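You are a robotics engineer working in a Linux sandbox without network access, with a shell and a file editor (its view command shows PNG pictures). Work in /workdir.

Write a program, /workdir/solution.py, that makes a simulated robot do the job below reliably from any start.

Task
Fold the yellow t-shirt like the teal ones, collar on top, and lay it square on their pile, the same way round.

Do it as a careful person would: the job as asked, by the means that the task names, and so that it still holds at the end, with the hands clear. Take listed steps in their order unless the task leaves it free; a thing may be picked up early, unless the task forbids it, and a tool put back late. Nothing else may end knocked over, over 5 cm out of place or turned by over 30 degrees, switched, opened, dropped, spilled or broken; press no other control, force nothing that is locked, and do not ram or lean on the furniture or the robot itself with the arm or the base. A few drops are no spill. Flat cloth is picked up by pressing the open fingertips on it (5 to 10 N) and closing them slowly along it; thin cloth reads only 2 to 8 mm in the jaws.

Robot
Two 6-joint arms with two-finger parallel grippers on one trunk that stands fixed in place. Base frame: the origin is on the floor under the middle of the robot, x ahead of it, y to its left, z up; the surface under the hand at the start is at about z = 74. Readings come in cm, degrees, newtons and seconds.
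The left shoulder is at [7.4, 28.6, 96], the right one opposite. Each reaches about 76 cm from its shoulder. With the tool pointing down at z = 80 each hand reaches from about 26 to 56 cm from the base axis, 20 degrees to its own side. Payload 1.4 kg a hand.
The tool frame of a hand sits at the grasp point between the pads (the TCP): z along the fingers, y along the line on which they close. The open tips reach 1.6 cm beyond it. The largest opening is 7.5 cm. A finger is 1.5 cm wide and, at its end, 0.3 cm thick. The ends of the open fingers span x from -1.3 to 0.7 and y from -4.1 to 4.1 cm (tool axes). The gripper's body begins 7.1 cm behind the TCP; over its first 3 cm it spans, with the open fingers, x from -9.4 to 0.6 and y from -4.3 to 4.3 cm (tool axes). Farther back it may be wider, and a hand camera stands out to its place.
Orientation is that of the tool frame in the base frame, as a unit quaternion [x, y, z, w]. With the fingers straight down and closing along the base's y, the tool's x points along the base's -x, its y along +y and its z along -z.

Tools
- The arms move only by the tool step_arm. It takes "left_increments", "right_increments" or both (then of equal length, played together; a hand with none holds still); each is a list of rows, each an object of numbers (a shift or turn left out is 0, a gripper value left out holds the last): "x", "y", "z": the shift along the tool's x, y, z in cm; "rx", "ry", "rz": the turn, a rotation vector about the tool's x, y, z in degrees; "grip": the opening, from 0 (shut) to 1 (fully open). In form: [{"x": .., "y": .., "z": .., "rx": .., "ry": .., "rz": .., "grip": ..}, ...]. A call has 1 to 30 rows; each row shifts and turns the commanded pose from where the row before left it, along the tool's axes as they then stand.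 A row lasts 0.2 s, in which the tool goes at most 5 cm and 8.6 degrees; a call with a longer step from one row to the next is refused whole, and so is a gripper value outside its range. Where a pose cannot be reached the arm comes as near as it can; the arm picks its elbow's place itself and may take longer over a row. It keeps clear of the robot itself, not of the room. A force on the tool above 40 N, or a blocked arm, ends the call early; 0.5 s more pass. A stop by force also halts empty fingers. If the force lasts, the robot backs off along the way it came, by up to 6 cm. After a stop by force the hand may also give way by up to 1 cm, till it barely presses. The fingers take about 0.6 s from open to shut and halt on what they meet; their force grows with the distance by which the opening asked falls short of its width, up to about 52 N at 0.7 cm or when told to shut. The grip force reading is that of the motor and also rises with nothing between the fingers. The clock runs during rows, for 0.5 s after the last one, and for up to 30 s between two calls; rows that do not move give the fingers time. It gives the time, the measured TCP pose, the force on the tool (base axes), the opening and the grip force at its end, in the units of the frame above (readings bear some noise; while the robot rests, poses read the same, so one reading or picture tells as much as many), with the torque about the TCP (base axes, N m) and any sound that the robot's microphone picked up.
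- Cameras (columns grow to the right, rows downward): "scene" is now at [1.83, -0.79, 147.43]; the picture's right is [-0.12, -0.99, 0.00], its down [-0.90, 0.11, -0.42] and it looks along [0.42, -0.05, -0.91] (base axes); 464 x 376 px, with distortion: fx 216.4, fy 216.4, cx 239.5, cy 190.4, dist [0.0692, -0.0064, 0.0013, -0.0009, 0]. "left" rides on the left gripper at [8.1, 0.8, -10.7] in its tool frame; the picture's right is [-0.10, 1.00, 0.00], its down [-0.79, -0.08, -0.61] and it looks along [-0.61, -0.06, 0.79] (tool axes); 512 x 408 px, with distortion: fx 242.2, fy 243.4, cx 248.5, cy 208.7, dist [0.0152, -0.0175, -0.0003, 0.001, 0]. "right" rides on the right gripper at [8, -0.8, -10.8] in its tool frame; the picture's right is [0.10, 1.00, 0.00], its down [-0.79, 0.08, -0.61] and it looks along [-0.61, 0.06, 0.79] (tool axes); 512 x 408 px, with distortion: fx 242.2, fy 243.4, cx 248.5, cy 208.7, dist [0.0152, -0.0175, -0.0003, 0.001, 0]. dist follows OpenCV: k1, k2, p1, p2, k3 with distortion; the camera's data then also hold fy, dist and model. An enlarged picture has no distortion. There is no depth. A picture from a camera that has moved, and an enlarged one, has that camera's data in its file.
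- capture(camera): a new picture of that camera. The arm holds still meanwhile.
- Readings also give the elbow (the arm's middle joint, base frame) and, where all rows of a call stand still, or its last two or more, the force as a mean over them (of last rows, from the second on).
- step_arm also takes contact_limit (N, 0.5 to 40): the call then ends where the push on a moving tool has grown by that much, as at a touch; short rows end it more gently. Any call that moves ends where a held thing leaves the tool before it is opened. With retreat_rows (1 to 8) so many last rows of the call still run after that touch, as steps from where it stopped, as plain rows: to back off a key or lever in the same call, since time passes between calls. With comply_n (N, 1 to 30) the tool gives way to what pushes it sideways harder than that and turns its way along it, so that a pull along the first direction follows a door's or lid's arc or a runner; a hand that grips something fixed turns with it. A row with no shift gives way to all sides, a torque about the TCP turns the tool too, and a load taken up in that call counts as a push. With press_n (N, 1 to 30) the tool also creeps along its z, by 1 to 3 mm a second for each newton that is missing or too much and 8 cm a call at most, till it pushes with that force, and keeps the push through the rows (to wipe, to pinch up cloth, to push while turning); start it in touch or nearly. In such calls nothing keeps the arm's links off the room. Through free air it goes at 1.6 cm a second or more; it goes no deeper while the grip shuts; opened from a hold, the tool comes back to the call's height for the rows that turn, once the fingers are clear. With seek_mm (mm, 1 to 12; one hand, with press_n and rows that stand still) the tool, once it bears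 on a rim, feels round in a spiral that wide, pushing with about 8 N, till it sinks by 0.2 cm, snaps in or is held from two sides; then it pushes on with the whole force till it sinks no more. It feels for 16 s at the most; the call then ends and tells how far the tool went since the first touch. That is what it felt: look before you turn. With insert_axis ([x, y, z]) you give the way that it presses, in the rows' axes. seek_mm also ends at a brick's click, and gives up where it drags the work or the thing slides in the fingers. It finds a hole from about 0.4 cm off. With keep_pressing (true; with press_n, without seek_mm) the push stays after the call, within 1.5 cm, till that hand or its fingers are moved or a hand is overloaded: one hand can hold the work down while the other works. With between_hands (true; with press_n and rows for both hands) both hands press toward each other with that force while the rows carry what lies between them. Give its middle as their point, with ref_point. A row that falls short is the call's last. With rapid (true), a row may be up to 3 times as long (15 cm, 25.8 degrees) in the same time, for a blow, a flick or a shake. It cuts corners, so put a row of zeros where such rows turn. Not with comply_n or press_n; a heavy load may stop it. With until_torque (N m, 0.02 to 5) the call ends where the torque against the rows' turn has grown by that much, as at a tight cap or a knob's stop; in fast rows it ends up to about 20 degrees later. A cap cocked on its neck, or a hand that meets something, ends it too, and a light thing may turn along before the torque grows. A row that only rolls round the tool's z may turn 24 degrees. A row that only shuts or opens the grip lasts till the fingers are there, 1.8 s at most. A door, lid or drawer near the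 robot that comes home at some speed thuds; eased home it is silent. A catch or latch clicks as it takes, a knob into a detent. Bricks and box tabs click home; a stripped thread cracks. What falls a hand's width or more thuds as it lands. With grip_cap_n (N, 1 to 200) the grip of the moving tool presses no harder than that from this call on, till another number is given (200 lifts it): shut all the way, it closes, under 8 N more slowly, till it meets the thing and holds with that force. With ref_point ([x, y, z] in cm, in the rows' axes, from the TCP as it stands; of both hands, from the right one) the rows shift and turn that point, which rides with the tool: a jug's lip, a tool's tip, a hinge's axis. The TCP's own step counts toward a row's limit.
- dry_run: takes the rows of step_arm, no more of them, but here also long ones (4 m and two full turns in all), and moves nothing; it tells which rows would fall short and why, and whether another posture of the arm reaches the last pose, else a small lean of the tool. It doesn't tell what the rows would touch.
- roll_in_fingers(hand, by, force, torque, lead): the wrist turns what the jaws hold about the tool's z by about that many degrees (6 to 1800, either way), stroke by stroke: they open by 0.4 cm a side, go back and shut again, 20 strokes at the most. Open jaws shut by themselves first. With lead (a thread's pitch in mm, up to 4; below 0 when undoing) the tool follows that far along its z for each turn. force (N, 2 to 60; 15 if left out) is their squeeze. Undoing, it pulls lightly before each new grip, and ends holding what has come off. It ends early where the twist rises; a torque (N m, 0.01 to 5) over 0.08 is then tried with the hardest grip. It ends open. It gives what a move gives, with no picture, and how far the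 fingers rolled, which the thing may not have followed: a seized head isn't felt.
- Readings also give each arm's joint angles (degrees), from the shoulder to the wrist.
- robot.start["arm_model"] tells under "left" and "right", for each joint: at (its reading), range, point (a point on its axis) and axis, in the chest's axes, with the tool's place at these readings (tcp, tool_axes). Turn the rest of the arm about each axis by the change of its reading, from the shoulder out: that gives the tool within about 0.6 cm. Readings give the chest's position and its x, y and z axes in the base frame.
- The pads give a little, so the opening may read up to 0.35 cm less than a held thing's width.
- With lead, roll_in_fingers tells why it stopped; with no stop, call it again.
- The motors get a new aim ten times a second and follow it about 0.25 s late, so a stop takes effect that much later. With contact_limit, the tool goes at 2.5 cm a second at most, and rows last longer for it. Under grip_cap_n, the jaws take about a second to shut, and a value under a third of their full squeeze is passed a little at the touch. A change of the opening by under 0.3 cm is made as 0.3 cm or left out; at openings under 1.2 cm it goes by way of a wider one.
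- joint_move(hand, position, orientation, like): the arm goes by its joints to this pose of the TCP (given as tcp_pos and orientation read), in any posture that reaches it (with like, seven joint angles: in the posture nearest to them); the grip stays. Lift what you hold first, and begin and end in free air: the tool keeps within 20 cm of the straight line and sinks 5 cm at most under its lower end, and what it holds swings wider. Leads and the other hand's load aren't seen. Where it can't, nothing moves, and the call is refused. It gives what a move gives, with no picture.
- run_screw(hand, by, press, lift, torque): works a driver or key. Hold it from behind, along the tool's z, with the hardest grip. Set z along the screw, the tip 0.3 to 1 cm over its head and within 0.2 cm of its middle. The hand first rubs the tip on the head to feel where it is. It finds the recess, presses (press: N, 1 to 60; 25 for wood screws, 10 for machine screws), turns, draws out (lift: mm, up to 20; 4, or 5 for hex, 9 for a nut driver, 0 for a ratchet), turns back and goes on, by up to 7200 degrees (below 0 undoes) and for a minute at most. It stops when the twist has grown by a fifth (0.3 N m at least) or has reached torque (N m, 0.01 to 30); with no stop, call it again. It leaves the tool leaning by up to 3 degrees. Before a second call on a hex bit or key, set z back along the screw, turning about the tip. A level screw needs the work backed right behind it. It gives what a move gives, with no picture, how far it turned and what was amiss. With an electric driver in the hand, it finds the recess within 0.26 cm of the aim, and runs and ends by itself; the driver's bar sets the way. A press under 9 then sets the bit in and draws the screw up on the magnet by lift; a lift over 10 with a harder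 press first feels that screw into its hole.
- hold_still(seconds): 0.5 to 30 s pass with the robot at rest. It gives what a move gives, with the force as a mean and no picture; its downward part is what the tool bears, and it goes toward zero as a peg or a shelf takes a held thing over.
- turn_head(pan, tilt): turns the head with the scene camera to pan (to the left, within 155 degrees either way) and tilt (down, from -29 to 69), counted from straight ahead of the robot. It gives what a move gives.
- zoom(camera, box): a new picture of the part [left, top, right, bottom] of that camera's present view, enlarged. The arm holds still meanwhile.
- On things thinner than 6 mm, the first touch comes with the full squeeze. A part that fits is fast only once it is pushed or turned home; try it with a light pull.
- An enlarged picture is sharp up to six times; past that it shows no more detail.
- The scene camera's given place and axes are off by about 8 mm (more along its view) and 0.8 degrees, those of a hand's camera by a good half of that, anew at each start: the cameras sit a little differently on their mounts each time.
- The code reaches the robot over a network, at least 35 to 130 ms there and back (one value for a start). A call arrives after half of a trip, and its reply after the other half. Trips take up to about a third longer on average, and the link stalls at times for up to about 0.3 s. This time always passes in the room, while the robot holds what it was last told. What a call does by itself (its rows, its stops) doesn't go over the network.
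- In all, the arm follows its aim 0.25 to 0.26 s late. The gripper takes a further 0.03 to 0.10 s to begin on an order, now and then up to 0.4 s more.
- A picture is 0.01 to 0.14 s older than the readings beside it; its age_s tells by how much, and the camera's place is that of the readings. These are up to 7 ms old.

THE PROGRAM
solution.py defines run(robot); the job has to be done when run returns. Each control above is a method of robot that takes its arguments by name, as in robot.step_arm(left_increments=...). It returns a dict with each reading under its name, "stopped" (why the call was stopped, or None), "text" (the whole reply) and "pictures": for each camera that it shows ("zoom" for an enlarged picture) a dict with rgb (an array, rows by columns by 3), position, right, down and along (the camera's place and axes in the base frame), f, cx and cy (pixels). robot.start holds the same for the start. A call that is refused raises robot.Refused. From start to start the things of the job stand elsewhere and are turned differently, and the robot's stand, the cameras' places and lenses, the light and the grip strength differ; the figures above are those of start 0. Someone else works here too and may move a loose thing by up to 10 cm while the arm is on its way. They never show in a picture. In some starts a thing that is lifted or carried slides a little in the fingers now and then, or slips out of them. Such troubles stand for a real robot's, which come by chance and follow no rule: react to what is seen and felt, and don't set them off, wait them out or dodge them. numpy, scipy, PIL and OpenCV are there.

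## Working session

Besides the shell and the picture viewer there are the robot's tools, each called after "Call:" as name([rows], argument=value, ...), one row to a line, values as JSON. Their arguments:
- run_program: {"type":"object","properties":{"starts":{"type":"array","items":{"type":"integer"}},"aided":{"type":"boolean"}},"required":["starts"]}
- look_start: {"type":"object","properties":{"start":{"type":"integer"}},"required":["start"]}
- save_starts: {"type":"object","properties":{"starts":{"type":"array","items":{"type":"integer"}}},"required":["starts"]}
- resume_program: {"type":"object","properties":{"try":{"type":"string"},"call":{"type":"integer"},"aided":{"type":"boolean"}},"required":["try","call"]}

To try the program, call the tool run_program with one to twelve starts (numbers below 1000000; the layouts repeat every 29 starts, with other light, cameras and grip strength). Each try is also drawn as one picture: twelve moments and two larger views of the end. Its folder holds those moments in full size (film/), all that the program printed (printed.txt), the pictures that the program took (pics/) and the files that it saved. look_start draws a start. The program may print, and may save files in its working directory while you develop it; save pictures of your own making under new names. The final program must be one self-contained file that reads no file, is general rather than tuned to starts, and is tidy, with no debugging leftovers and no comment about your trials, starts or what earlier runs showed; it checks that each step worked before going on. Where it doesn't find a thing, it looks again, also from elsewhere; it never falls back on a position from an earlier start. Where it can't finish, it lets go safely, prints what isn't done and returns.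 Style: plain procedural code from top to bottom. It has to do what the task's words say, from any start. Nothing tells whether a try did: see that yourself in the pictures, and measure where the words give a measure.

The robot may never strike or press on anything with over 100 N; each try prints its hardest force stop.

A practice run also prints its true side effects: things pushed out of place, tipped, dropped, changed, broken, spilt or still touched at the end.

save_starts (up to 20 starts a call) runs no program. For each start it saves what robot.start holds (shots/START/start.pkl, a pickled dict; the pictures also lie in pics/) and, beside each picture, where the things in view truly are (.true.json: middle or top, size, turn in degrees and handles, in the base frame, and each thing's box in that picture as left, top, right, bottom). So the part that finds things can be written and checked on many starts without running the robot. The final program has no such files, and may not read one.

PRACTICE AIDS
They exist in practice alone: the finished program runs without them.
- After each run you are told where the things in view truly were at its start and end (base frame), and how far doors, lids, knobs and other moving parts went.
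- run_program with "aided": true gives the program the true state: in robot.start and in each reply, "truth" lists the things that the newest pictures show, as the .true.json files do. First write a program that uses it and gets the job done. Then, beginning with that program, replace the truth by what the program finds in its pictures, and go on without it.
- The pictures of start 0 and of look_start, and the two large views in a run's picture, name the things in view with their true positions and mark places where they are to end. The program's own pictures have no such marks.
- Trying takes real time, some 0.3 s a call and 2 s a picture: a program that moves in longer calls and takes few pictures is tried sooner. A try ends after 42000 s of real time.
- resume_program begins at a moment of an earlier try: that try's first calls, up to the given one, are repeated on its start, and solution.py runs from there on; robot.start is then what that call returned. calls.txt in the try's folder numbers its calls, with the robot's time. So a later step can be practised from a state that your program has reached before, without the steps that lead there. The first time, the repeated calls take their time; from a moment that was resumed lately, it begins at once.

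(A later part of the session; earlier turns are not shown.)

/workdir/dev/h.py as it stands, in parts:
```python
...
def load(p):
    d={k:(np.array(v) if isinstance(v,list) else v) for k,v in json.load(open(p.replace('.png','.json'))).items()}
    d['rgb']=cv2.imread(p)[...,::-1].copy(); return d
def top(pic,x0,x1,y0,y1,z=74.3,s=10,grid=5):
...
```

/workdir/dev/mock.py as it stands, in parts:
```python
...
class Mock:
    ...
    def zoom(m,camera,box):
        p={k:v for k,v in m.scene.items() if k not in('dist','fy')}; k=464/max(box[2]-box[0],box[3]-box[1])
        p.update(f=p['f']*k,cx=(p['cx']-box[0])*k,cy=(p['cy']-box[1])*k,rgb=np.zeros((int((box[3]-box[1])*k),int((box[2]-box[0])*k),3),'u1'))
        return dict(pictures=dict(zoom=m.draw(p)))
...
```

View /workdir/pics/a.png

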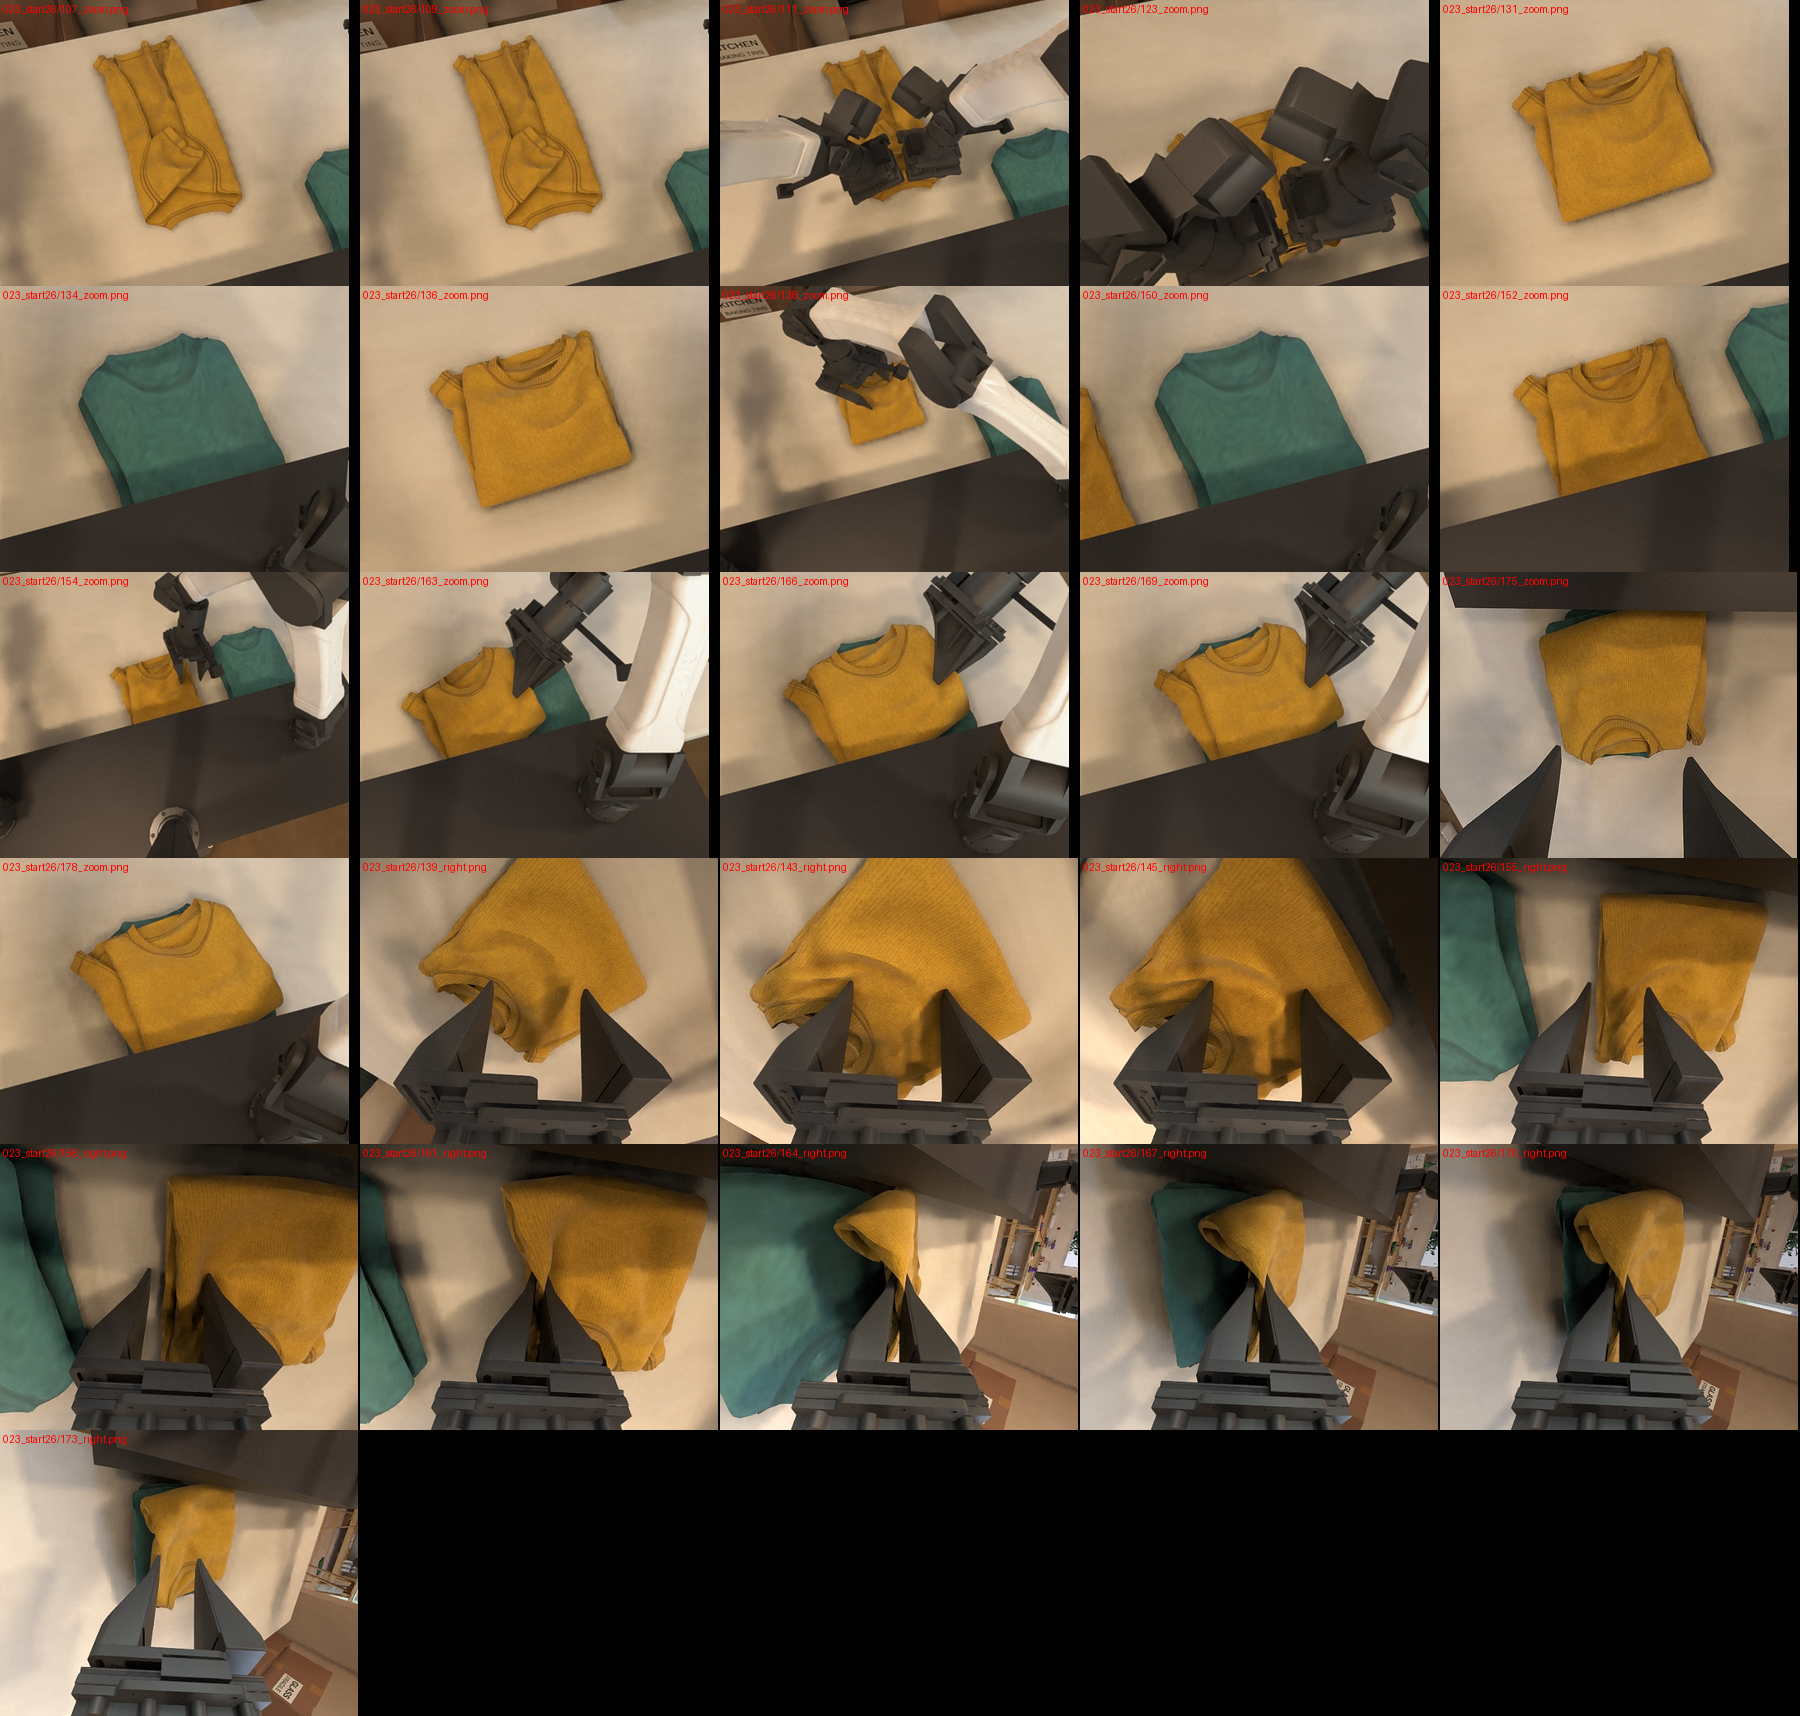

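```bash
cd /workdir; ls runs | tr '\n' ' '; grep -l "arc" runs/*/log.txt; cat > dev/t11.py <<'E'
exec(open('/workdir/dev/h.py').read())
ims=[top(load(f),20,72,-24,28,s=11) for f in sys.argv[1:]]
while len(ims)%3: ims.append(ims[0]*0)
cv2.imwrite('pics/a.png',np.vstack([np.hstack(ims[i:i+3]) for i in range(0,len(ims),3)])[...,::-1])
E
d=runs/023_start26/pics; e=$(dirname $(grep -l "arc" runs/*start12/log.txt | tail -1)); ls $e/pics | grep zoom.png | tr '\n' ' '; cut -c1-200 $e/log.txt | grep -v size | head -70; python3 dev/t11.py $d/026_zoom.png $d/048_zoom.png $d/071_zoom.png $(ls $e/pics/*zoom.png | sed -n 2,4p)
```

```text
002_start1 004_start0 005_start0 006_start12 006_start19 006_start27 007_start16 007_start21 008_start19 009_start12 009_start19 010_start12 011_start12 012_start12 013_start12 014_start12 015_start12 016_start12 017_start12 018_start12 019_start12 020_start12 023_start26 023_start6 runs/007_start16/log.txt
runs/007_start21/log.txt
runs/009_start12/log.txt
runs/009_start19/log.txt
002_zoom.png 012_zoom.png 032_zoom.png 051_zoom.png 066_zoom.png 071_zoom.png 077_zoom.png 078_zoom.png    truth {'centre': [42.2, -2.3, 74.2], 'top_z': 74.8, 'own_corners': [[21.5, -17.2, 74.2], [21.8, 13.0, 74.2], [52.5, 20.6, 74.3], [52.0, -25.5, 74.3]], 'lies_open': 1.0, 'neck': [60.2, -2.5, 74.2]}
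    4   2.0 move l [29.81 38.13 92.18] err [-0.19  0.13  0.18] 0.4deg F [0.3, 0.3, 1.2] gap 7.5 0.1 
    4   2.0 move r [ 30.09 -34.92  91.93] err [ 0.09  0.08 -0.07] 0.2deg F [0.7, 0.0, -0.2] gap 7.5 0.1 
   12   4.3 move l [48.03  9.93 76.79] err [-0.07 -0.15  0.12] 0.3deg F [-1.6, 0.9, -0.5] gap 2.96 0.1 
   12   4.3 move r [ 47.77 -14.86  76.84] err [-0.07 -0.04  0.17] 0.4deg F [-1.5, -0.6, 0.4] gap 3.02 0.0 
   37   5.7 grip l [48.17  9.79 75.83] err [ 0.07 -0.29 -0.84] 0.4deg F [-2.9, 1.6, 5.1] gap 2.96 0.0 
   37   5.7 grip r [ 47.93 -14.72  76.08] err [ 0.09  0.1  -0.59] 0.3deg F [-1.1, -0.4, 7.4] gap 3.0 0.0 
   78   7.3 slide l [52.05 12.03 75.86] err [-0.2  -0.33  0.39] 0.6deg F [-2.8, 0.1, 2.0] gap 2.96 0.1 
   78   7.3 slide r [ 52.11 -12.31  76.24] err [-0.14 -0.16  0.66] 0.1deg F [-0.9, 0.2, 1.2] gap 3.02 0.1 
  101   8.2 move l [52.   12.   79.35] err [-0.21 -0.4  -0.33] 0.5deg F [-1.5, 0.9, -0.4] gap 2.96 0.0 
  101   8.2 move r [ 52.15 -12.1   80.05] err [ 0.02  0.15 -0.12] 0.1deg F [-0.2, -0.5, -0.9] gap 3.02 0.1 
  106  10.1 move l [32.96 29.27 87.85] err [-0.04  0.27 -0.15] 0.5deg F [0.7, -0.4, -0.4] gap 2.96 0.1 
  106  10.1 move r [ 32.97 -28.76  87.72] err [-0.03  0.24 -0.28] 0.3deg F [1.0, 0.0, 0.0] gap 3.02 0.0 
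   truth {'centre': [46.2, -0.4, 74.2], 'top_z': 74.9, 'own_corners': [[25.9, -15.6, 74.2], [25.7, 14.5, 74.2], [56.2, 22.6, 74.1], [56.4, -23.2, 74.1]], 'lies_open': 1.0, 'neck': [64.1, -0.3, 74.2]}
   truth {'centre': [46.2, -0.4, 74.2], 'top_z': 74.9, 'own_corners': [[25.9, -15.6, 74.2], [25.7, 14.5, 74.2], [56.2, 22.6, 74.1], [56.4, -23.2, 74.1]], 'lies_open': 1.0, 'neck': [64.1, -0.3, 74.2]}
  113  12.3 move l [50.56 20.59 82.05] err [0.17 0.11 0.45] 0.8deg F [-3.1, 1.3, -0.3] gap 2.96 0.1 
  113  12.3 move r [29.59  7.29 83.46] err [ 0.14 -0.13 -0.14] 0.4deg F [-1.5, -2.7, 0.2] gap 3.02 0.0 
  118  13.5 move l [53.76 21.43 76.76] err [-0.01  0.05 -0.14] 0.4deg F [3.0, 0.4, -0.9] gap 2.96 0.1 
  118  13.5 move r [27.6  13.83 76.88] err [-0.01  0.02 -0.02] 0.4deg F [-2.0, -2.4, 1.2] gap 3.02 0.0 
  148  15.2 grip l [53.66 21.43 75.72] err [-0.11  0.05 -1.18] 0.3deg F [-1.0, 0.9, 6.5] gap 2.94 0.1 
  148  15.2 grip r [27.49 13.79 75.92] err [-0.12 -0.02 -0.98] 0.2deg F [0.6, 1.0, 6.6] gap 3.02 0.1 
  317  21.5 close l [54.1  20.49 75.7 ] err [-0.37  0.21  0.44] 0.7deg F [-1.1, 1.5, 8.7] gap 0.42 18.8 
  317  21.5 close r [27.53 13.01 75.92] err [-0.2   0.49  0.47] 1.6deg F [0.0, 0.4, 8.1] gap 0.36 15.5 
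dry  every row is in reach
  416  25.3 arc l [53.85 -1.24 76.83] err [-0.05  0.24 -0.2 ] 0.5deg F [-1.1, 1.7, 0.9] gap 0.42 18.8 
  416  25.3 arc r [27.82  4.44 76.58] err [-0.1   0.02 -0.06] 0.5deg F [-1.1, 0.1, 1.8] gap 0.32 14.2 
     > the right forearm leant on something, up to 10 N
  545  32.3 release l [54.01 -4.13 83.65] err [ 0.09  0.35 -0.38] 0.4deg F [-3.5, 2.0, -0.7] gap 1.92 0.2 
  545  32.3 release r [27.99  1.14 83.48] err [ 0.05 -0.28 -0.16] 0.3deg F [0.6, 0.6, -1.5] gap 1.84 0.0 
  552  34.7 move l [33.1  29.22 87.96] err [ 0.1   0.22 -0.04] 0.4deg F [2.3, -0.2, -0.6] gap 1.92 0.0 
  552  34.7 move r [ 33.35 -28.85  88.04] err [0.35 0.15 0.04] 0.4deg F [-0.9, 0.0, -0.3] gap 1.84 0.2 
   truth {'centre': [45.1, -2.8, 74.4], 'top_z': 76.8, 'own_corners': [[24.9, -15.5, 74.2], [26.0, 1.7, 76.7], [55.8, -4.8, 75.8], [55.8, -22.5, 74.2]], 'lies_open': 0.78, 'neck': [62.7, 0.9, 74.2]}
  560  36.9 move r [ 49.9  -20.74  81.47] err [ 0.1  -0.2  -0.13] 0.5deg F [-3.9, -1.6, 0.9] gap 3.04 0.0 
  560  36.9 move l [28.84 -8.57 83.7 ] err [ 0.46 -0.28  0.1 ] 0.4deg F [-1.5, 2.9, -0.2] gap 3.02 0.0 
  571  38.6 move r [ 53.14 -21.45  76.69] err [-0.07 -0.14 -0.21] 0.3deg F [2.4, 0.3, -0.8] gap 3.04 0.1 
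  571  38.6 move l [ 26.34 -14.44  76.57] err [-0.44  0.3  -0.33] 0.3deg F [2.3, -3.9, -1.0] gap 3.02 0.0 
  604  40.3 grip l [ 26.38 -14.54  75.96] err [ 0.04 -0.1  -0.61] 0.2deg F [0.4, 2.0, 7.0] gap 3.02 0.0 
  604  40.3 grip r [ 53.26 -21.44  75.64] err [ 0.05 -0.13 -1.26] 0.3deg F [-0.7, -1.1, 4.7] gap 3.04 0.0 
  634  41.9 close l [ 26.49 -13.65  75.98] err [ 0.08 -0.51  0.52] 1.0deg F [0.9, -1.3, 7.9] gap 0.2 46.7 
  634  41.9 close r [ 53.66 -20.47  75.61] err [-0.21 -0.29  0.31] 0.9deg F [-3.2, -1.8, 6.3] gap 0.2 42.6 
dry  every row is in reach
  696  45.4 arc r [52.55  1.27 77.15] err [ 0.08 -0.27  0.12] 0.4deg F [-0.1, 0.0, 2.0] gap 0.2 42.2 
  696  45.4 arc l [26.82 -5.36 76.64] err [ 0.09 -0.02  0.  ] 0.5deg F [0.8, -1.0, -0.9] gap 0.2 46.1 
  741  47.7 release l [26.57 -2.55 83.3 ] err [-0.07 -0.21 -0.34] 0.2deg F [1.0, 0.3, -0.8] gap 1.9 0.1 
  741  47.7 release r [52.44  4.24 83.61] err [ 0.06 -0.3  -0.42] 0.4deg F [0.0, -0.5, -0.1] gap 1.9 0.1 
  749  49.9 move l [32.93 28.79 88.03] err [-0.07 -0.21  0.03] 0.4deg F [-0.9, 0.3, 0.4] gap 1.9 0.0 
  749  49.9 move r [ 33.05 -29.15  87.49] err [ 0.05 -0.15 -0.51] 0.3deg F [1.6, 0.7, 0.8] gap 1.9 0.0 
   truth {'centre': [44.6, 0.4, 74.7], 'top_z': 76.6, 'own_corners': [[25.6, -4.9, 74.9], [25.5, 1.2, 75.6], [55.3, -3.0, 75.5], [55.0, 3.1, 76.0]], 'lies_open': 0.56, 'neck': [62.1, 2.2, 74.2]}
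   truth {'centre': [44.6, 0.4, 74.7], 'top_z': 76.6, 'own_corners': [[25.6, -4.9, 74.9], [25.5, 1.2, 75.6], [55.3, -3.0, 75.5], [55.0, 3.1, 76.0]], 'lies_open': 0.56, 'neck': [62.1, 2.2, 74.2]}
  758  53.1 move l [23.93  5.7  80.24] err [-0.12  0.15 -0.03] 0.5deg F [-0.1, 0.4, 0.6] gap 3.5 0.0 
  758  53.1 move r [25.65 -9.67 80.85] err [-0.06 -0.28  0.58] 0.4deg F [-0.3, -0.2, 0.6] gap 3.5 0.2 
  764  53.9 move l [23.95  6.1  77.18] err [-0.04  0.05 -0.02] 0.3deg F [-0.4, -0.4, 1.1] gap 3.5 0.0 
  764  53.9 move r [25.95 -9.67 77.14] err [ 0.19  0.23 -0.06] 0.3deg F [-0.2, -0.1, 0.8] gap 3.5 0.1 
  797  55.8 grip l [23.97  5.85 76.38] err [-0.02 -0.2  -0.82] 0.3deg F [-0.2, 0.7, 1.1] gap 3.5 0.1 
  797  55.8 grip r [25.82 -9.3  76.31] err [ 0.06  0.6  -0.89] 0.5deg F [-0.3, -1.1, 0.9] gap 3.5 0.0 
  909  62.1 close l [25.75  5.31 76.01] err [ 0.09 -0.5  -0.4 ] 0.9deg F [-1.0, 1.8, 8.0] gap 0.22 11.4 
  909  62.1 close r [27.39 -8.85 75.82] err [ 0.07  0.34 -0.39] 0.3deg F [0.1, -3.1, 8.7] gap 0.0 3.4 
dry  every row is in reach
  963  65.3 half l [32.89  6.3  93.56] err [-0.19  0.22  0.44] 0.5deg F [-1.3, 0.8, -1.3] gap 0.22 10.8 
  963  65.3 half r [34.9  -8.08 93.53] err [ 0.27 -0.22  0.41] 0.4deg F [-1.5, -0.6, -0.9] gap 0.0 4.3 
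   truth {'centre': [45.1, 2.3, 77.3], 'top_z': 92.7, 'own_corners': [[28.5, 6.8, 77.9], [31.9, 2.4, 90.5], [53.7, -2.9, 75.5], [54.3, 3.2, 76.0]], 'lies_open': 0.42, 'neck': [61.4, 1.1, 74.2]}
  998  68.5 half l [49.63  8.27 78.96] err [-0.26  0.32  0.4 ] 0.8deg F [-2.6, 0.9, 0.3] gap 0.22 10.8 
  998  68.5 half r [51.66 -5.81 79.26] err [0.22 0.18 0.7 ] 0.6deg F [1.6, 0.1, 0.4] gap 0.0 3.3 
 1023  70.9 release l [48.64  7.98 84.91] err [-0.26  0.14  0.35] 0.2deg F [2.2, -0.7, -0.4] gap 2.24 0.0 
 1023  70.9 release r [50.53 -6.19 84.88] err [ 0.09 -0.09  0.32] 0.8deg F [3.2, 1.4, 0.1] gap 2.2 0.1 
 1028  74.0 move l [32.75 29.25 88.26] err [-0.25  0.25  0.26] 0.3deg F [0.6, 0.0, -0.6] gap 2.24 0.2 
 1028  74.0 move r [ 33.14 -29.07  88.61] err [ 0.14 -0.07  0.61] 1.0deg F [0.9, -0.9, -0.7] gap 2.2 0.1 
   truth {'centre': [46.9, 2.7, 75.1], 'top_z': 78.7, 'own_corners': [[34.5, 9.1, 75.1], [50.5, 3.6, 75.8], [53.7, -2.9, 75.5], [54.3, 3.2, 75.9]], 'lies_open': 0.4, 'neck': [61.4, 1.1, 74.2]}
```

View /workdir/pics/a.png

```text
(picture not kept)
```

```bash
cd /workdir; ls runs/009_start12/pics | grep png | tr '\n' ' '; cat > dev/crop.py <<'E'
import sys,glob
from PIL import Image,ImageDraw
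cols=int(sys.argv[1]); f=[]
for a in sys.argv[2:]:
    r,ns=a.split(':'); d=sorted(glob.glob('runs/*'+r))[-1]; f+=[glob.glob(f'{d}/pics/{int(n):03d}_*.png')[0] for n in ns.split(',')]
w=1800//cols; W=Image.new('RGB',(w*cols,w*((len(f)+cols-1)//cols)))
for i,p in enumerate(f):
    im=Image.open(p).convert('RGB').crop((140,60,360,280)).resize((w,w),Image.LANCZOS).point(lambda v:int(255*(v/255)**.75)); ImageDraw.Draw(im).text((3,3),p[5:],fill=(255,0,0)); W.paste(im,(w*(i%cols),w*(i//cols)))
W.save('pics/a.png')
E
python3 dev/crop.py 4 023_start26:38,42,62,65 009_start12:23,28,43,48
```

```text
000_left.png 000_right.png 000_scene.png 002_zoom.png 003_scene.png 008_left.png 009_right.png 012_zoom.png 016_left.png 017_right.png 019_left.png 020_right.png 023_left.png 024_right.png 027_left.png 028_right.png 032_zoom.png 036_left.png 037_right.png 039_left.png 040_right.png 042_left.png 043_right.png 047_left.png 048_right.png 051_zoom.png 055_left.png 056_right.png 058_left.png 059_right.png 062_left.png 063_right.png 066_zoom.png 067_left.png 068_right.png 071_zoom.png 072_left.png 073_right.png 077_zoom.png 078_zoom.png 
```

```bash
cd /workdir; python3 dev/crop.py 4 023_start26:38,42,62,65 009_start12:24,28,42,47; grep -v size runs/009_start19/log.txt | cut -c1-220 | sed -n 16,52p
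```

```text
  122  14.7 move l [50.27 20.92 81.59] err [ 0.08  0.14 -0.01] 0.1deg F [-3.3, 0.9, 0.0] gap 2.96 0.2 
  122  14.7 move r [29.84  7.65 83.57] err [ 0.01 -0.03 -0.03] 0.4deg F [-0.9, -3.4, 0.5] gap 3.04 0.0 
  126  15.8 move l [53.75 21.77 76.98] err [0.18 0.09 0.08] 0.5deg F [-2.3, 1.4, -0.2] gap 2.96 0.1 
  126  15.8 move r [28.07 14.08 77.01] err [ 0.06 -0.08  0.11] 0.3deg F [-1.1, -3.2, 0.1] gap 3.04 0.0 
  149  17.6 grip l [53.63 21.73 75.73] err [ 0.06  0.05 -1.17] 0.2deg F [3.3, 0.4, 6.3] gap 2.96 0.0 
  149  17.6 grip r [28.07 14.11 75.69] err [ 0.06 -0.05 -1.21] 0.2deg F [-0.9, -0.5, 3.9] gap 3.06 0.2 
  315  23.9 close l [54.04 20.81 75.67] err [-0.23  0.23  0.39] 0.4deg F [1.9, 2.3, 7.8] gap 0.15 49.6 
  315  23.9 close r [28.41 13.29 75.61] err [0.28 0.43 0.2 ] 1.1deg F [-1.8, 0.4, 7.1] gap 0.0 1.7 
dry  every row is in reach
  401  27.5 arc l [53.62 -1.   77.1 ] err [-0.06  0.11  0.09] 0.5deg F [-2.7, 1.9, 1.4] gap 0.15 49.4 
  401  27.5 arc r [28.31  4.63 76.57] err [ 0.15 -0.08 -0.03] 0.3deg F [0.4, 1.0, 1.2] gap 0.0 0.4 
  452  29.8 release l [53.7  -3.87 83.71] err [-0.    0.24 -0.3 ] 0.1deg F [2.4, -1.0, -1.1] gap 1.86 0.0 
  452  29.8 release r [28.2   1.61 83.52] err [ 0.02 -0.1  -0.08] 0.3deg F [-0.5, -0.1, -1.9] gap 1.9 0.1 
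  463  34.6 move l [32.98 29.02 87.91] err [-0.02  0.02 -0.09] 0.4deg F [0.6, 0.1, -0.8] gap 1.86 0.0 
  463  34.6 move r [ 33.05 -28.98  87.95] err [ 0.05  0.02 -0.05] 0.5deg F [-1.3, 0.0, -0.9] gap 1.9 0.1 
   truth {'centre': [46.0, -1.8, 74.4], 'top_z': 76.1, 'own_corners': [[25.2, -14.2, 74.2], [25.9, 9.2, 74.7], [56.2, -2.0, 75.2], [55.8, -22.7, 74.2]], 'lies_open': 0.84, 'neck': [63.8, -0.1, 74.2]}
  474  39.4 move r [ 49.85 -20.41  81.64] err [0.02 0.03 0.04] 0.3deg F [-1.6, 0.2, -0.3] gap 3.0 0.0 
  474  39.4 move l [29.7  -7.01 83.57] err [ 0.1   0.11 -0.03] 0.2deg F [-0.8, 2.9, 0.0] gap 2.96 0.1 
  480  40.5 move r [ 53.28 -21.29  76.94] err [0.08 0.08 0.04] 0.3deg F [-4.7, -1.2, 0.7] gap 3.0 0.0 
  480  40.5 move l [ 27.76 -13.44  76.96] err [0.05 0.14 0.06] 0.3deg F [-0.3, 1.6, 1.0] gap 2.96 0.0 
  513  42.3 grip l [ 27.77 -13.4   76.48] err [ 0.06  0.18 -0.42] 0.4deg F [-1.7, 1.6, 6.8] gap 2.94 0.0 
  513  42.3 grip r [ 53.29 -21.28  75.74] err [ 0.09  0.09 -1.16] 0.3deg F [-1.7, -1.1, 5.0] gap 2.98 0.1 
  564  44.4 close l [ 28.13 -12.82  76.46] err [ 0.28 -0.53  0.47] 1.5deg F [-0.9, 1.1, 5.7] gap 0.29 54.0 
  564  44.4 close r [ 53.74 -20.35  75.7 ] err [-0.17 -0.08  0.32] 0.6deg F [-0.2, -1.9, 8.7] gap 0.3 53.9 
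dry  every row is in reach
  650  48.1 arc r [53.44  1.42 77.02] err [-0.1   0.    0.01] 0.6deg F [-0.6, 0.4, 1.1] gap 0.29 54.5 
  650  48.1 arc l [28.17 -4.21 76.69] err [ 0.2  -0.07  0.09] 0.7deg F [0.3, 0.9, 2.7] gap 0.29 54.2 
  686  50.5 release l [28.03 -0.96 83.23] err [ 0.01  0.18 -0.37] 0.3deg F [0.5, -0.1, -0.3] gap 1.88 0.0 
  686  50.5 release r [53.65  4.36 83.66] err [ 0.06 -0.06 -0.35] 0.5deg F [-0.9, -1.1, -1.0] gap 1.88 0.0 
  701  55.5 move l [32.98 29.14 87.87] err [-0.02  0.14 -0.13] 0.1deg F [-1.6, 0.2, 0.4] gap 1.88 0.0 
  701  55.5 move r [ 33.07 -29.05  87.95] err [ 0.07 -0.05 -0.05] 0.2deg F [0.8, 0.0, -0.7] gap 1.88 0.1 
   truth {'centre': [45.7, 1.5, 74.6], 'top_z': 76.9, 'own_corners': [[25.5, -1.3, 76.7], [26.2, 10.7, 75.1], [55.1, -2.0, 75.0], [55.5, 4.8, 76.8]], 'lies_open': 0.59, 'neck': [63.3, -0.9, 74.2]}
   truth {'centre': [45.7, 1.5, 74.6], 'top_z': 76.9, 'own_corners': [[25.5, -1.3, 76.7], [26.2, 10.7, 75.1], [55.1, -2.0, 75.0], [55.5, 4.8, 76.8]], 'lies_open': 0.59, 'neck': [63.3, -0.9, 74.2]}
  709  58.7 move l [27.49 12.22 80.11] err [ 0.12  0.15 -0.16] 0.1deg F [0.8, -0.1, 1.4] gap 3.5 0.0 
  709  58.7 move r [25.04 -2.89 80.33] err [-0.11 -0.1   0.06] 0.2deg F [0.3, 0.6, -0.1] gap 3.5 0.1 
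  714  59.5 move l [27.57 12.65 77.08] err [ 0.12  0.08 -0.12] 0.2deg F [0.3, 0.6, 1.6] gap 3.5 0.0 
  714  59.5 move r [24.99 -3.31 77.32] err [-0.09 -0.02  0.12] 0.1deg F [-0.5, 0.2, 1.2] gap 3.5 0.1 
```

View /workdir/pics/a.png

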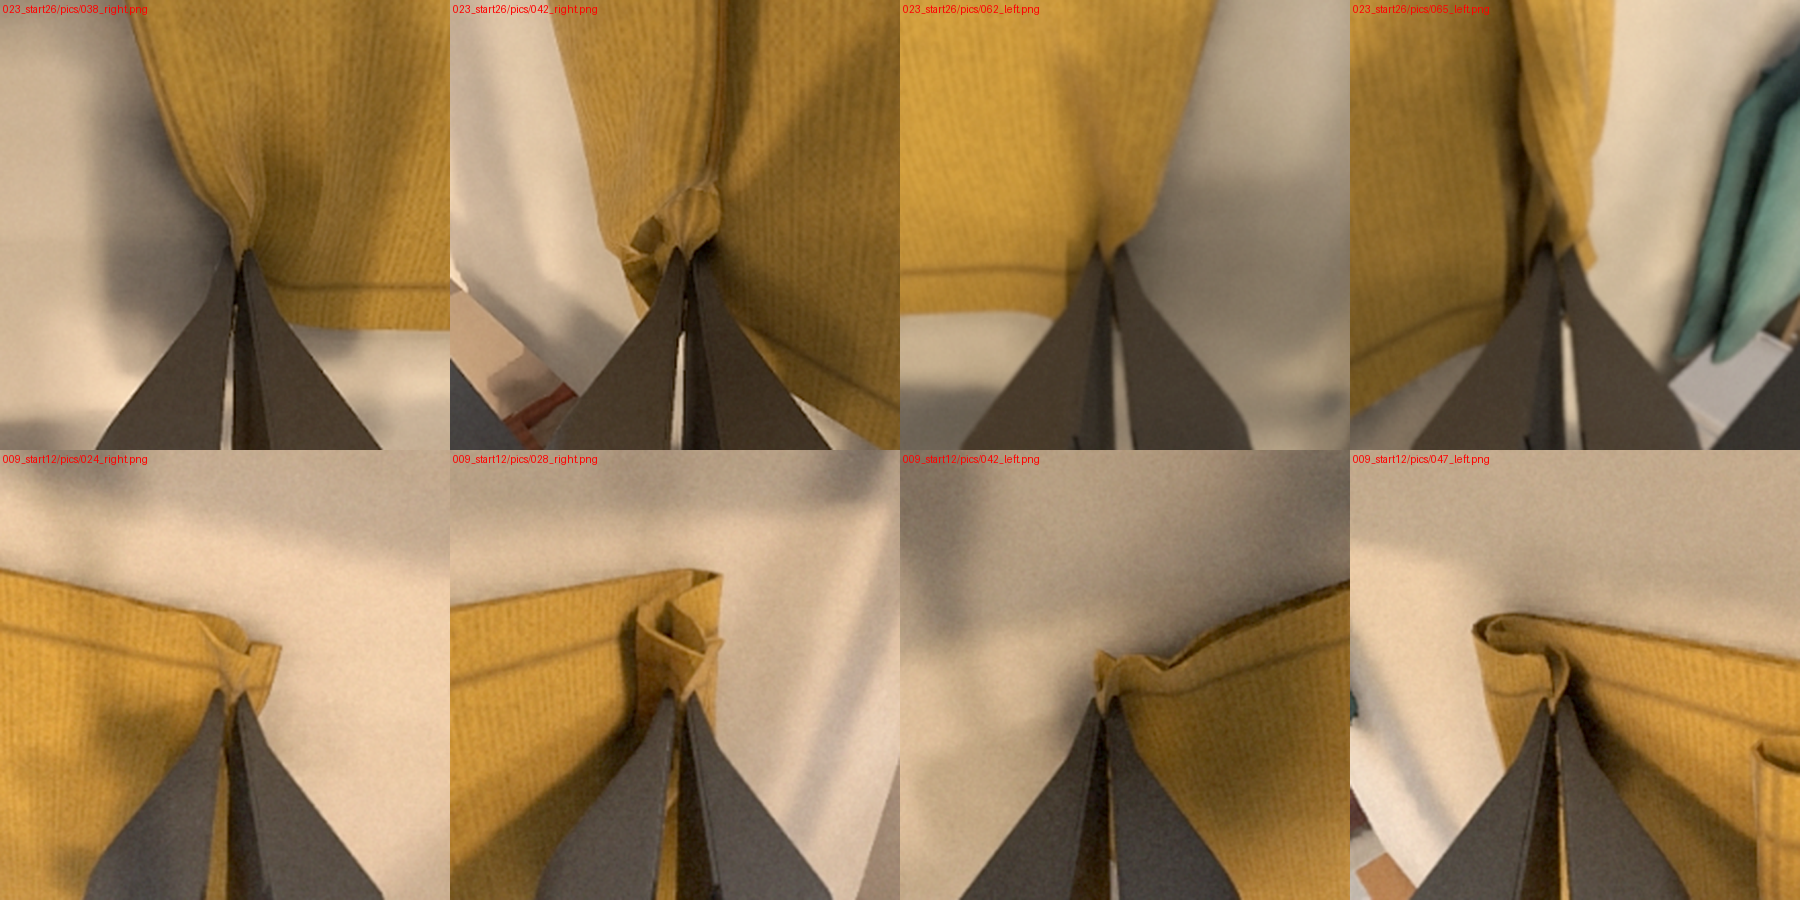

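```bash
cd /workdir; python3 - <<'E'
from PIL import Image
import glob
f=['runs/023_start26/pics/'+n for n in ('131_zoom.png','175_zoom.png','178_zoom.png')]+sorted(glob.glob('runs/020_start12/pics/*zoom.png'))[-1:]+sorted(glob.glob('runs/023_start26/pics/12[01]_*.png'))
W=Image.new('RGB',(1860,1000))
for i,p in enumerate(f):
    W.paste(Image.open(p).convert('RGB').resize((620,500),Image.LANCZOS),(620*(i%3),500*(i//3)))
W.save('pics/a.png'); print(f)
E
```

```text
['runs/023_start26/pics/131_zoom.png', 'runs/023_start26/pics/175_zoom.png', 'runs/023_start26/pics/178_zoom.png', 'runs/020_start12/pics/112_zoom.png', 'runs/023_start26/pics/120_right.png', 'runs/023_start26/pics/121_left.png']
```

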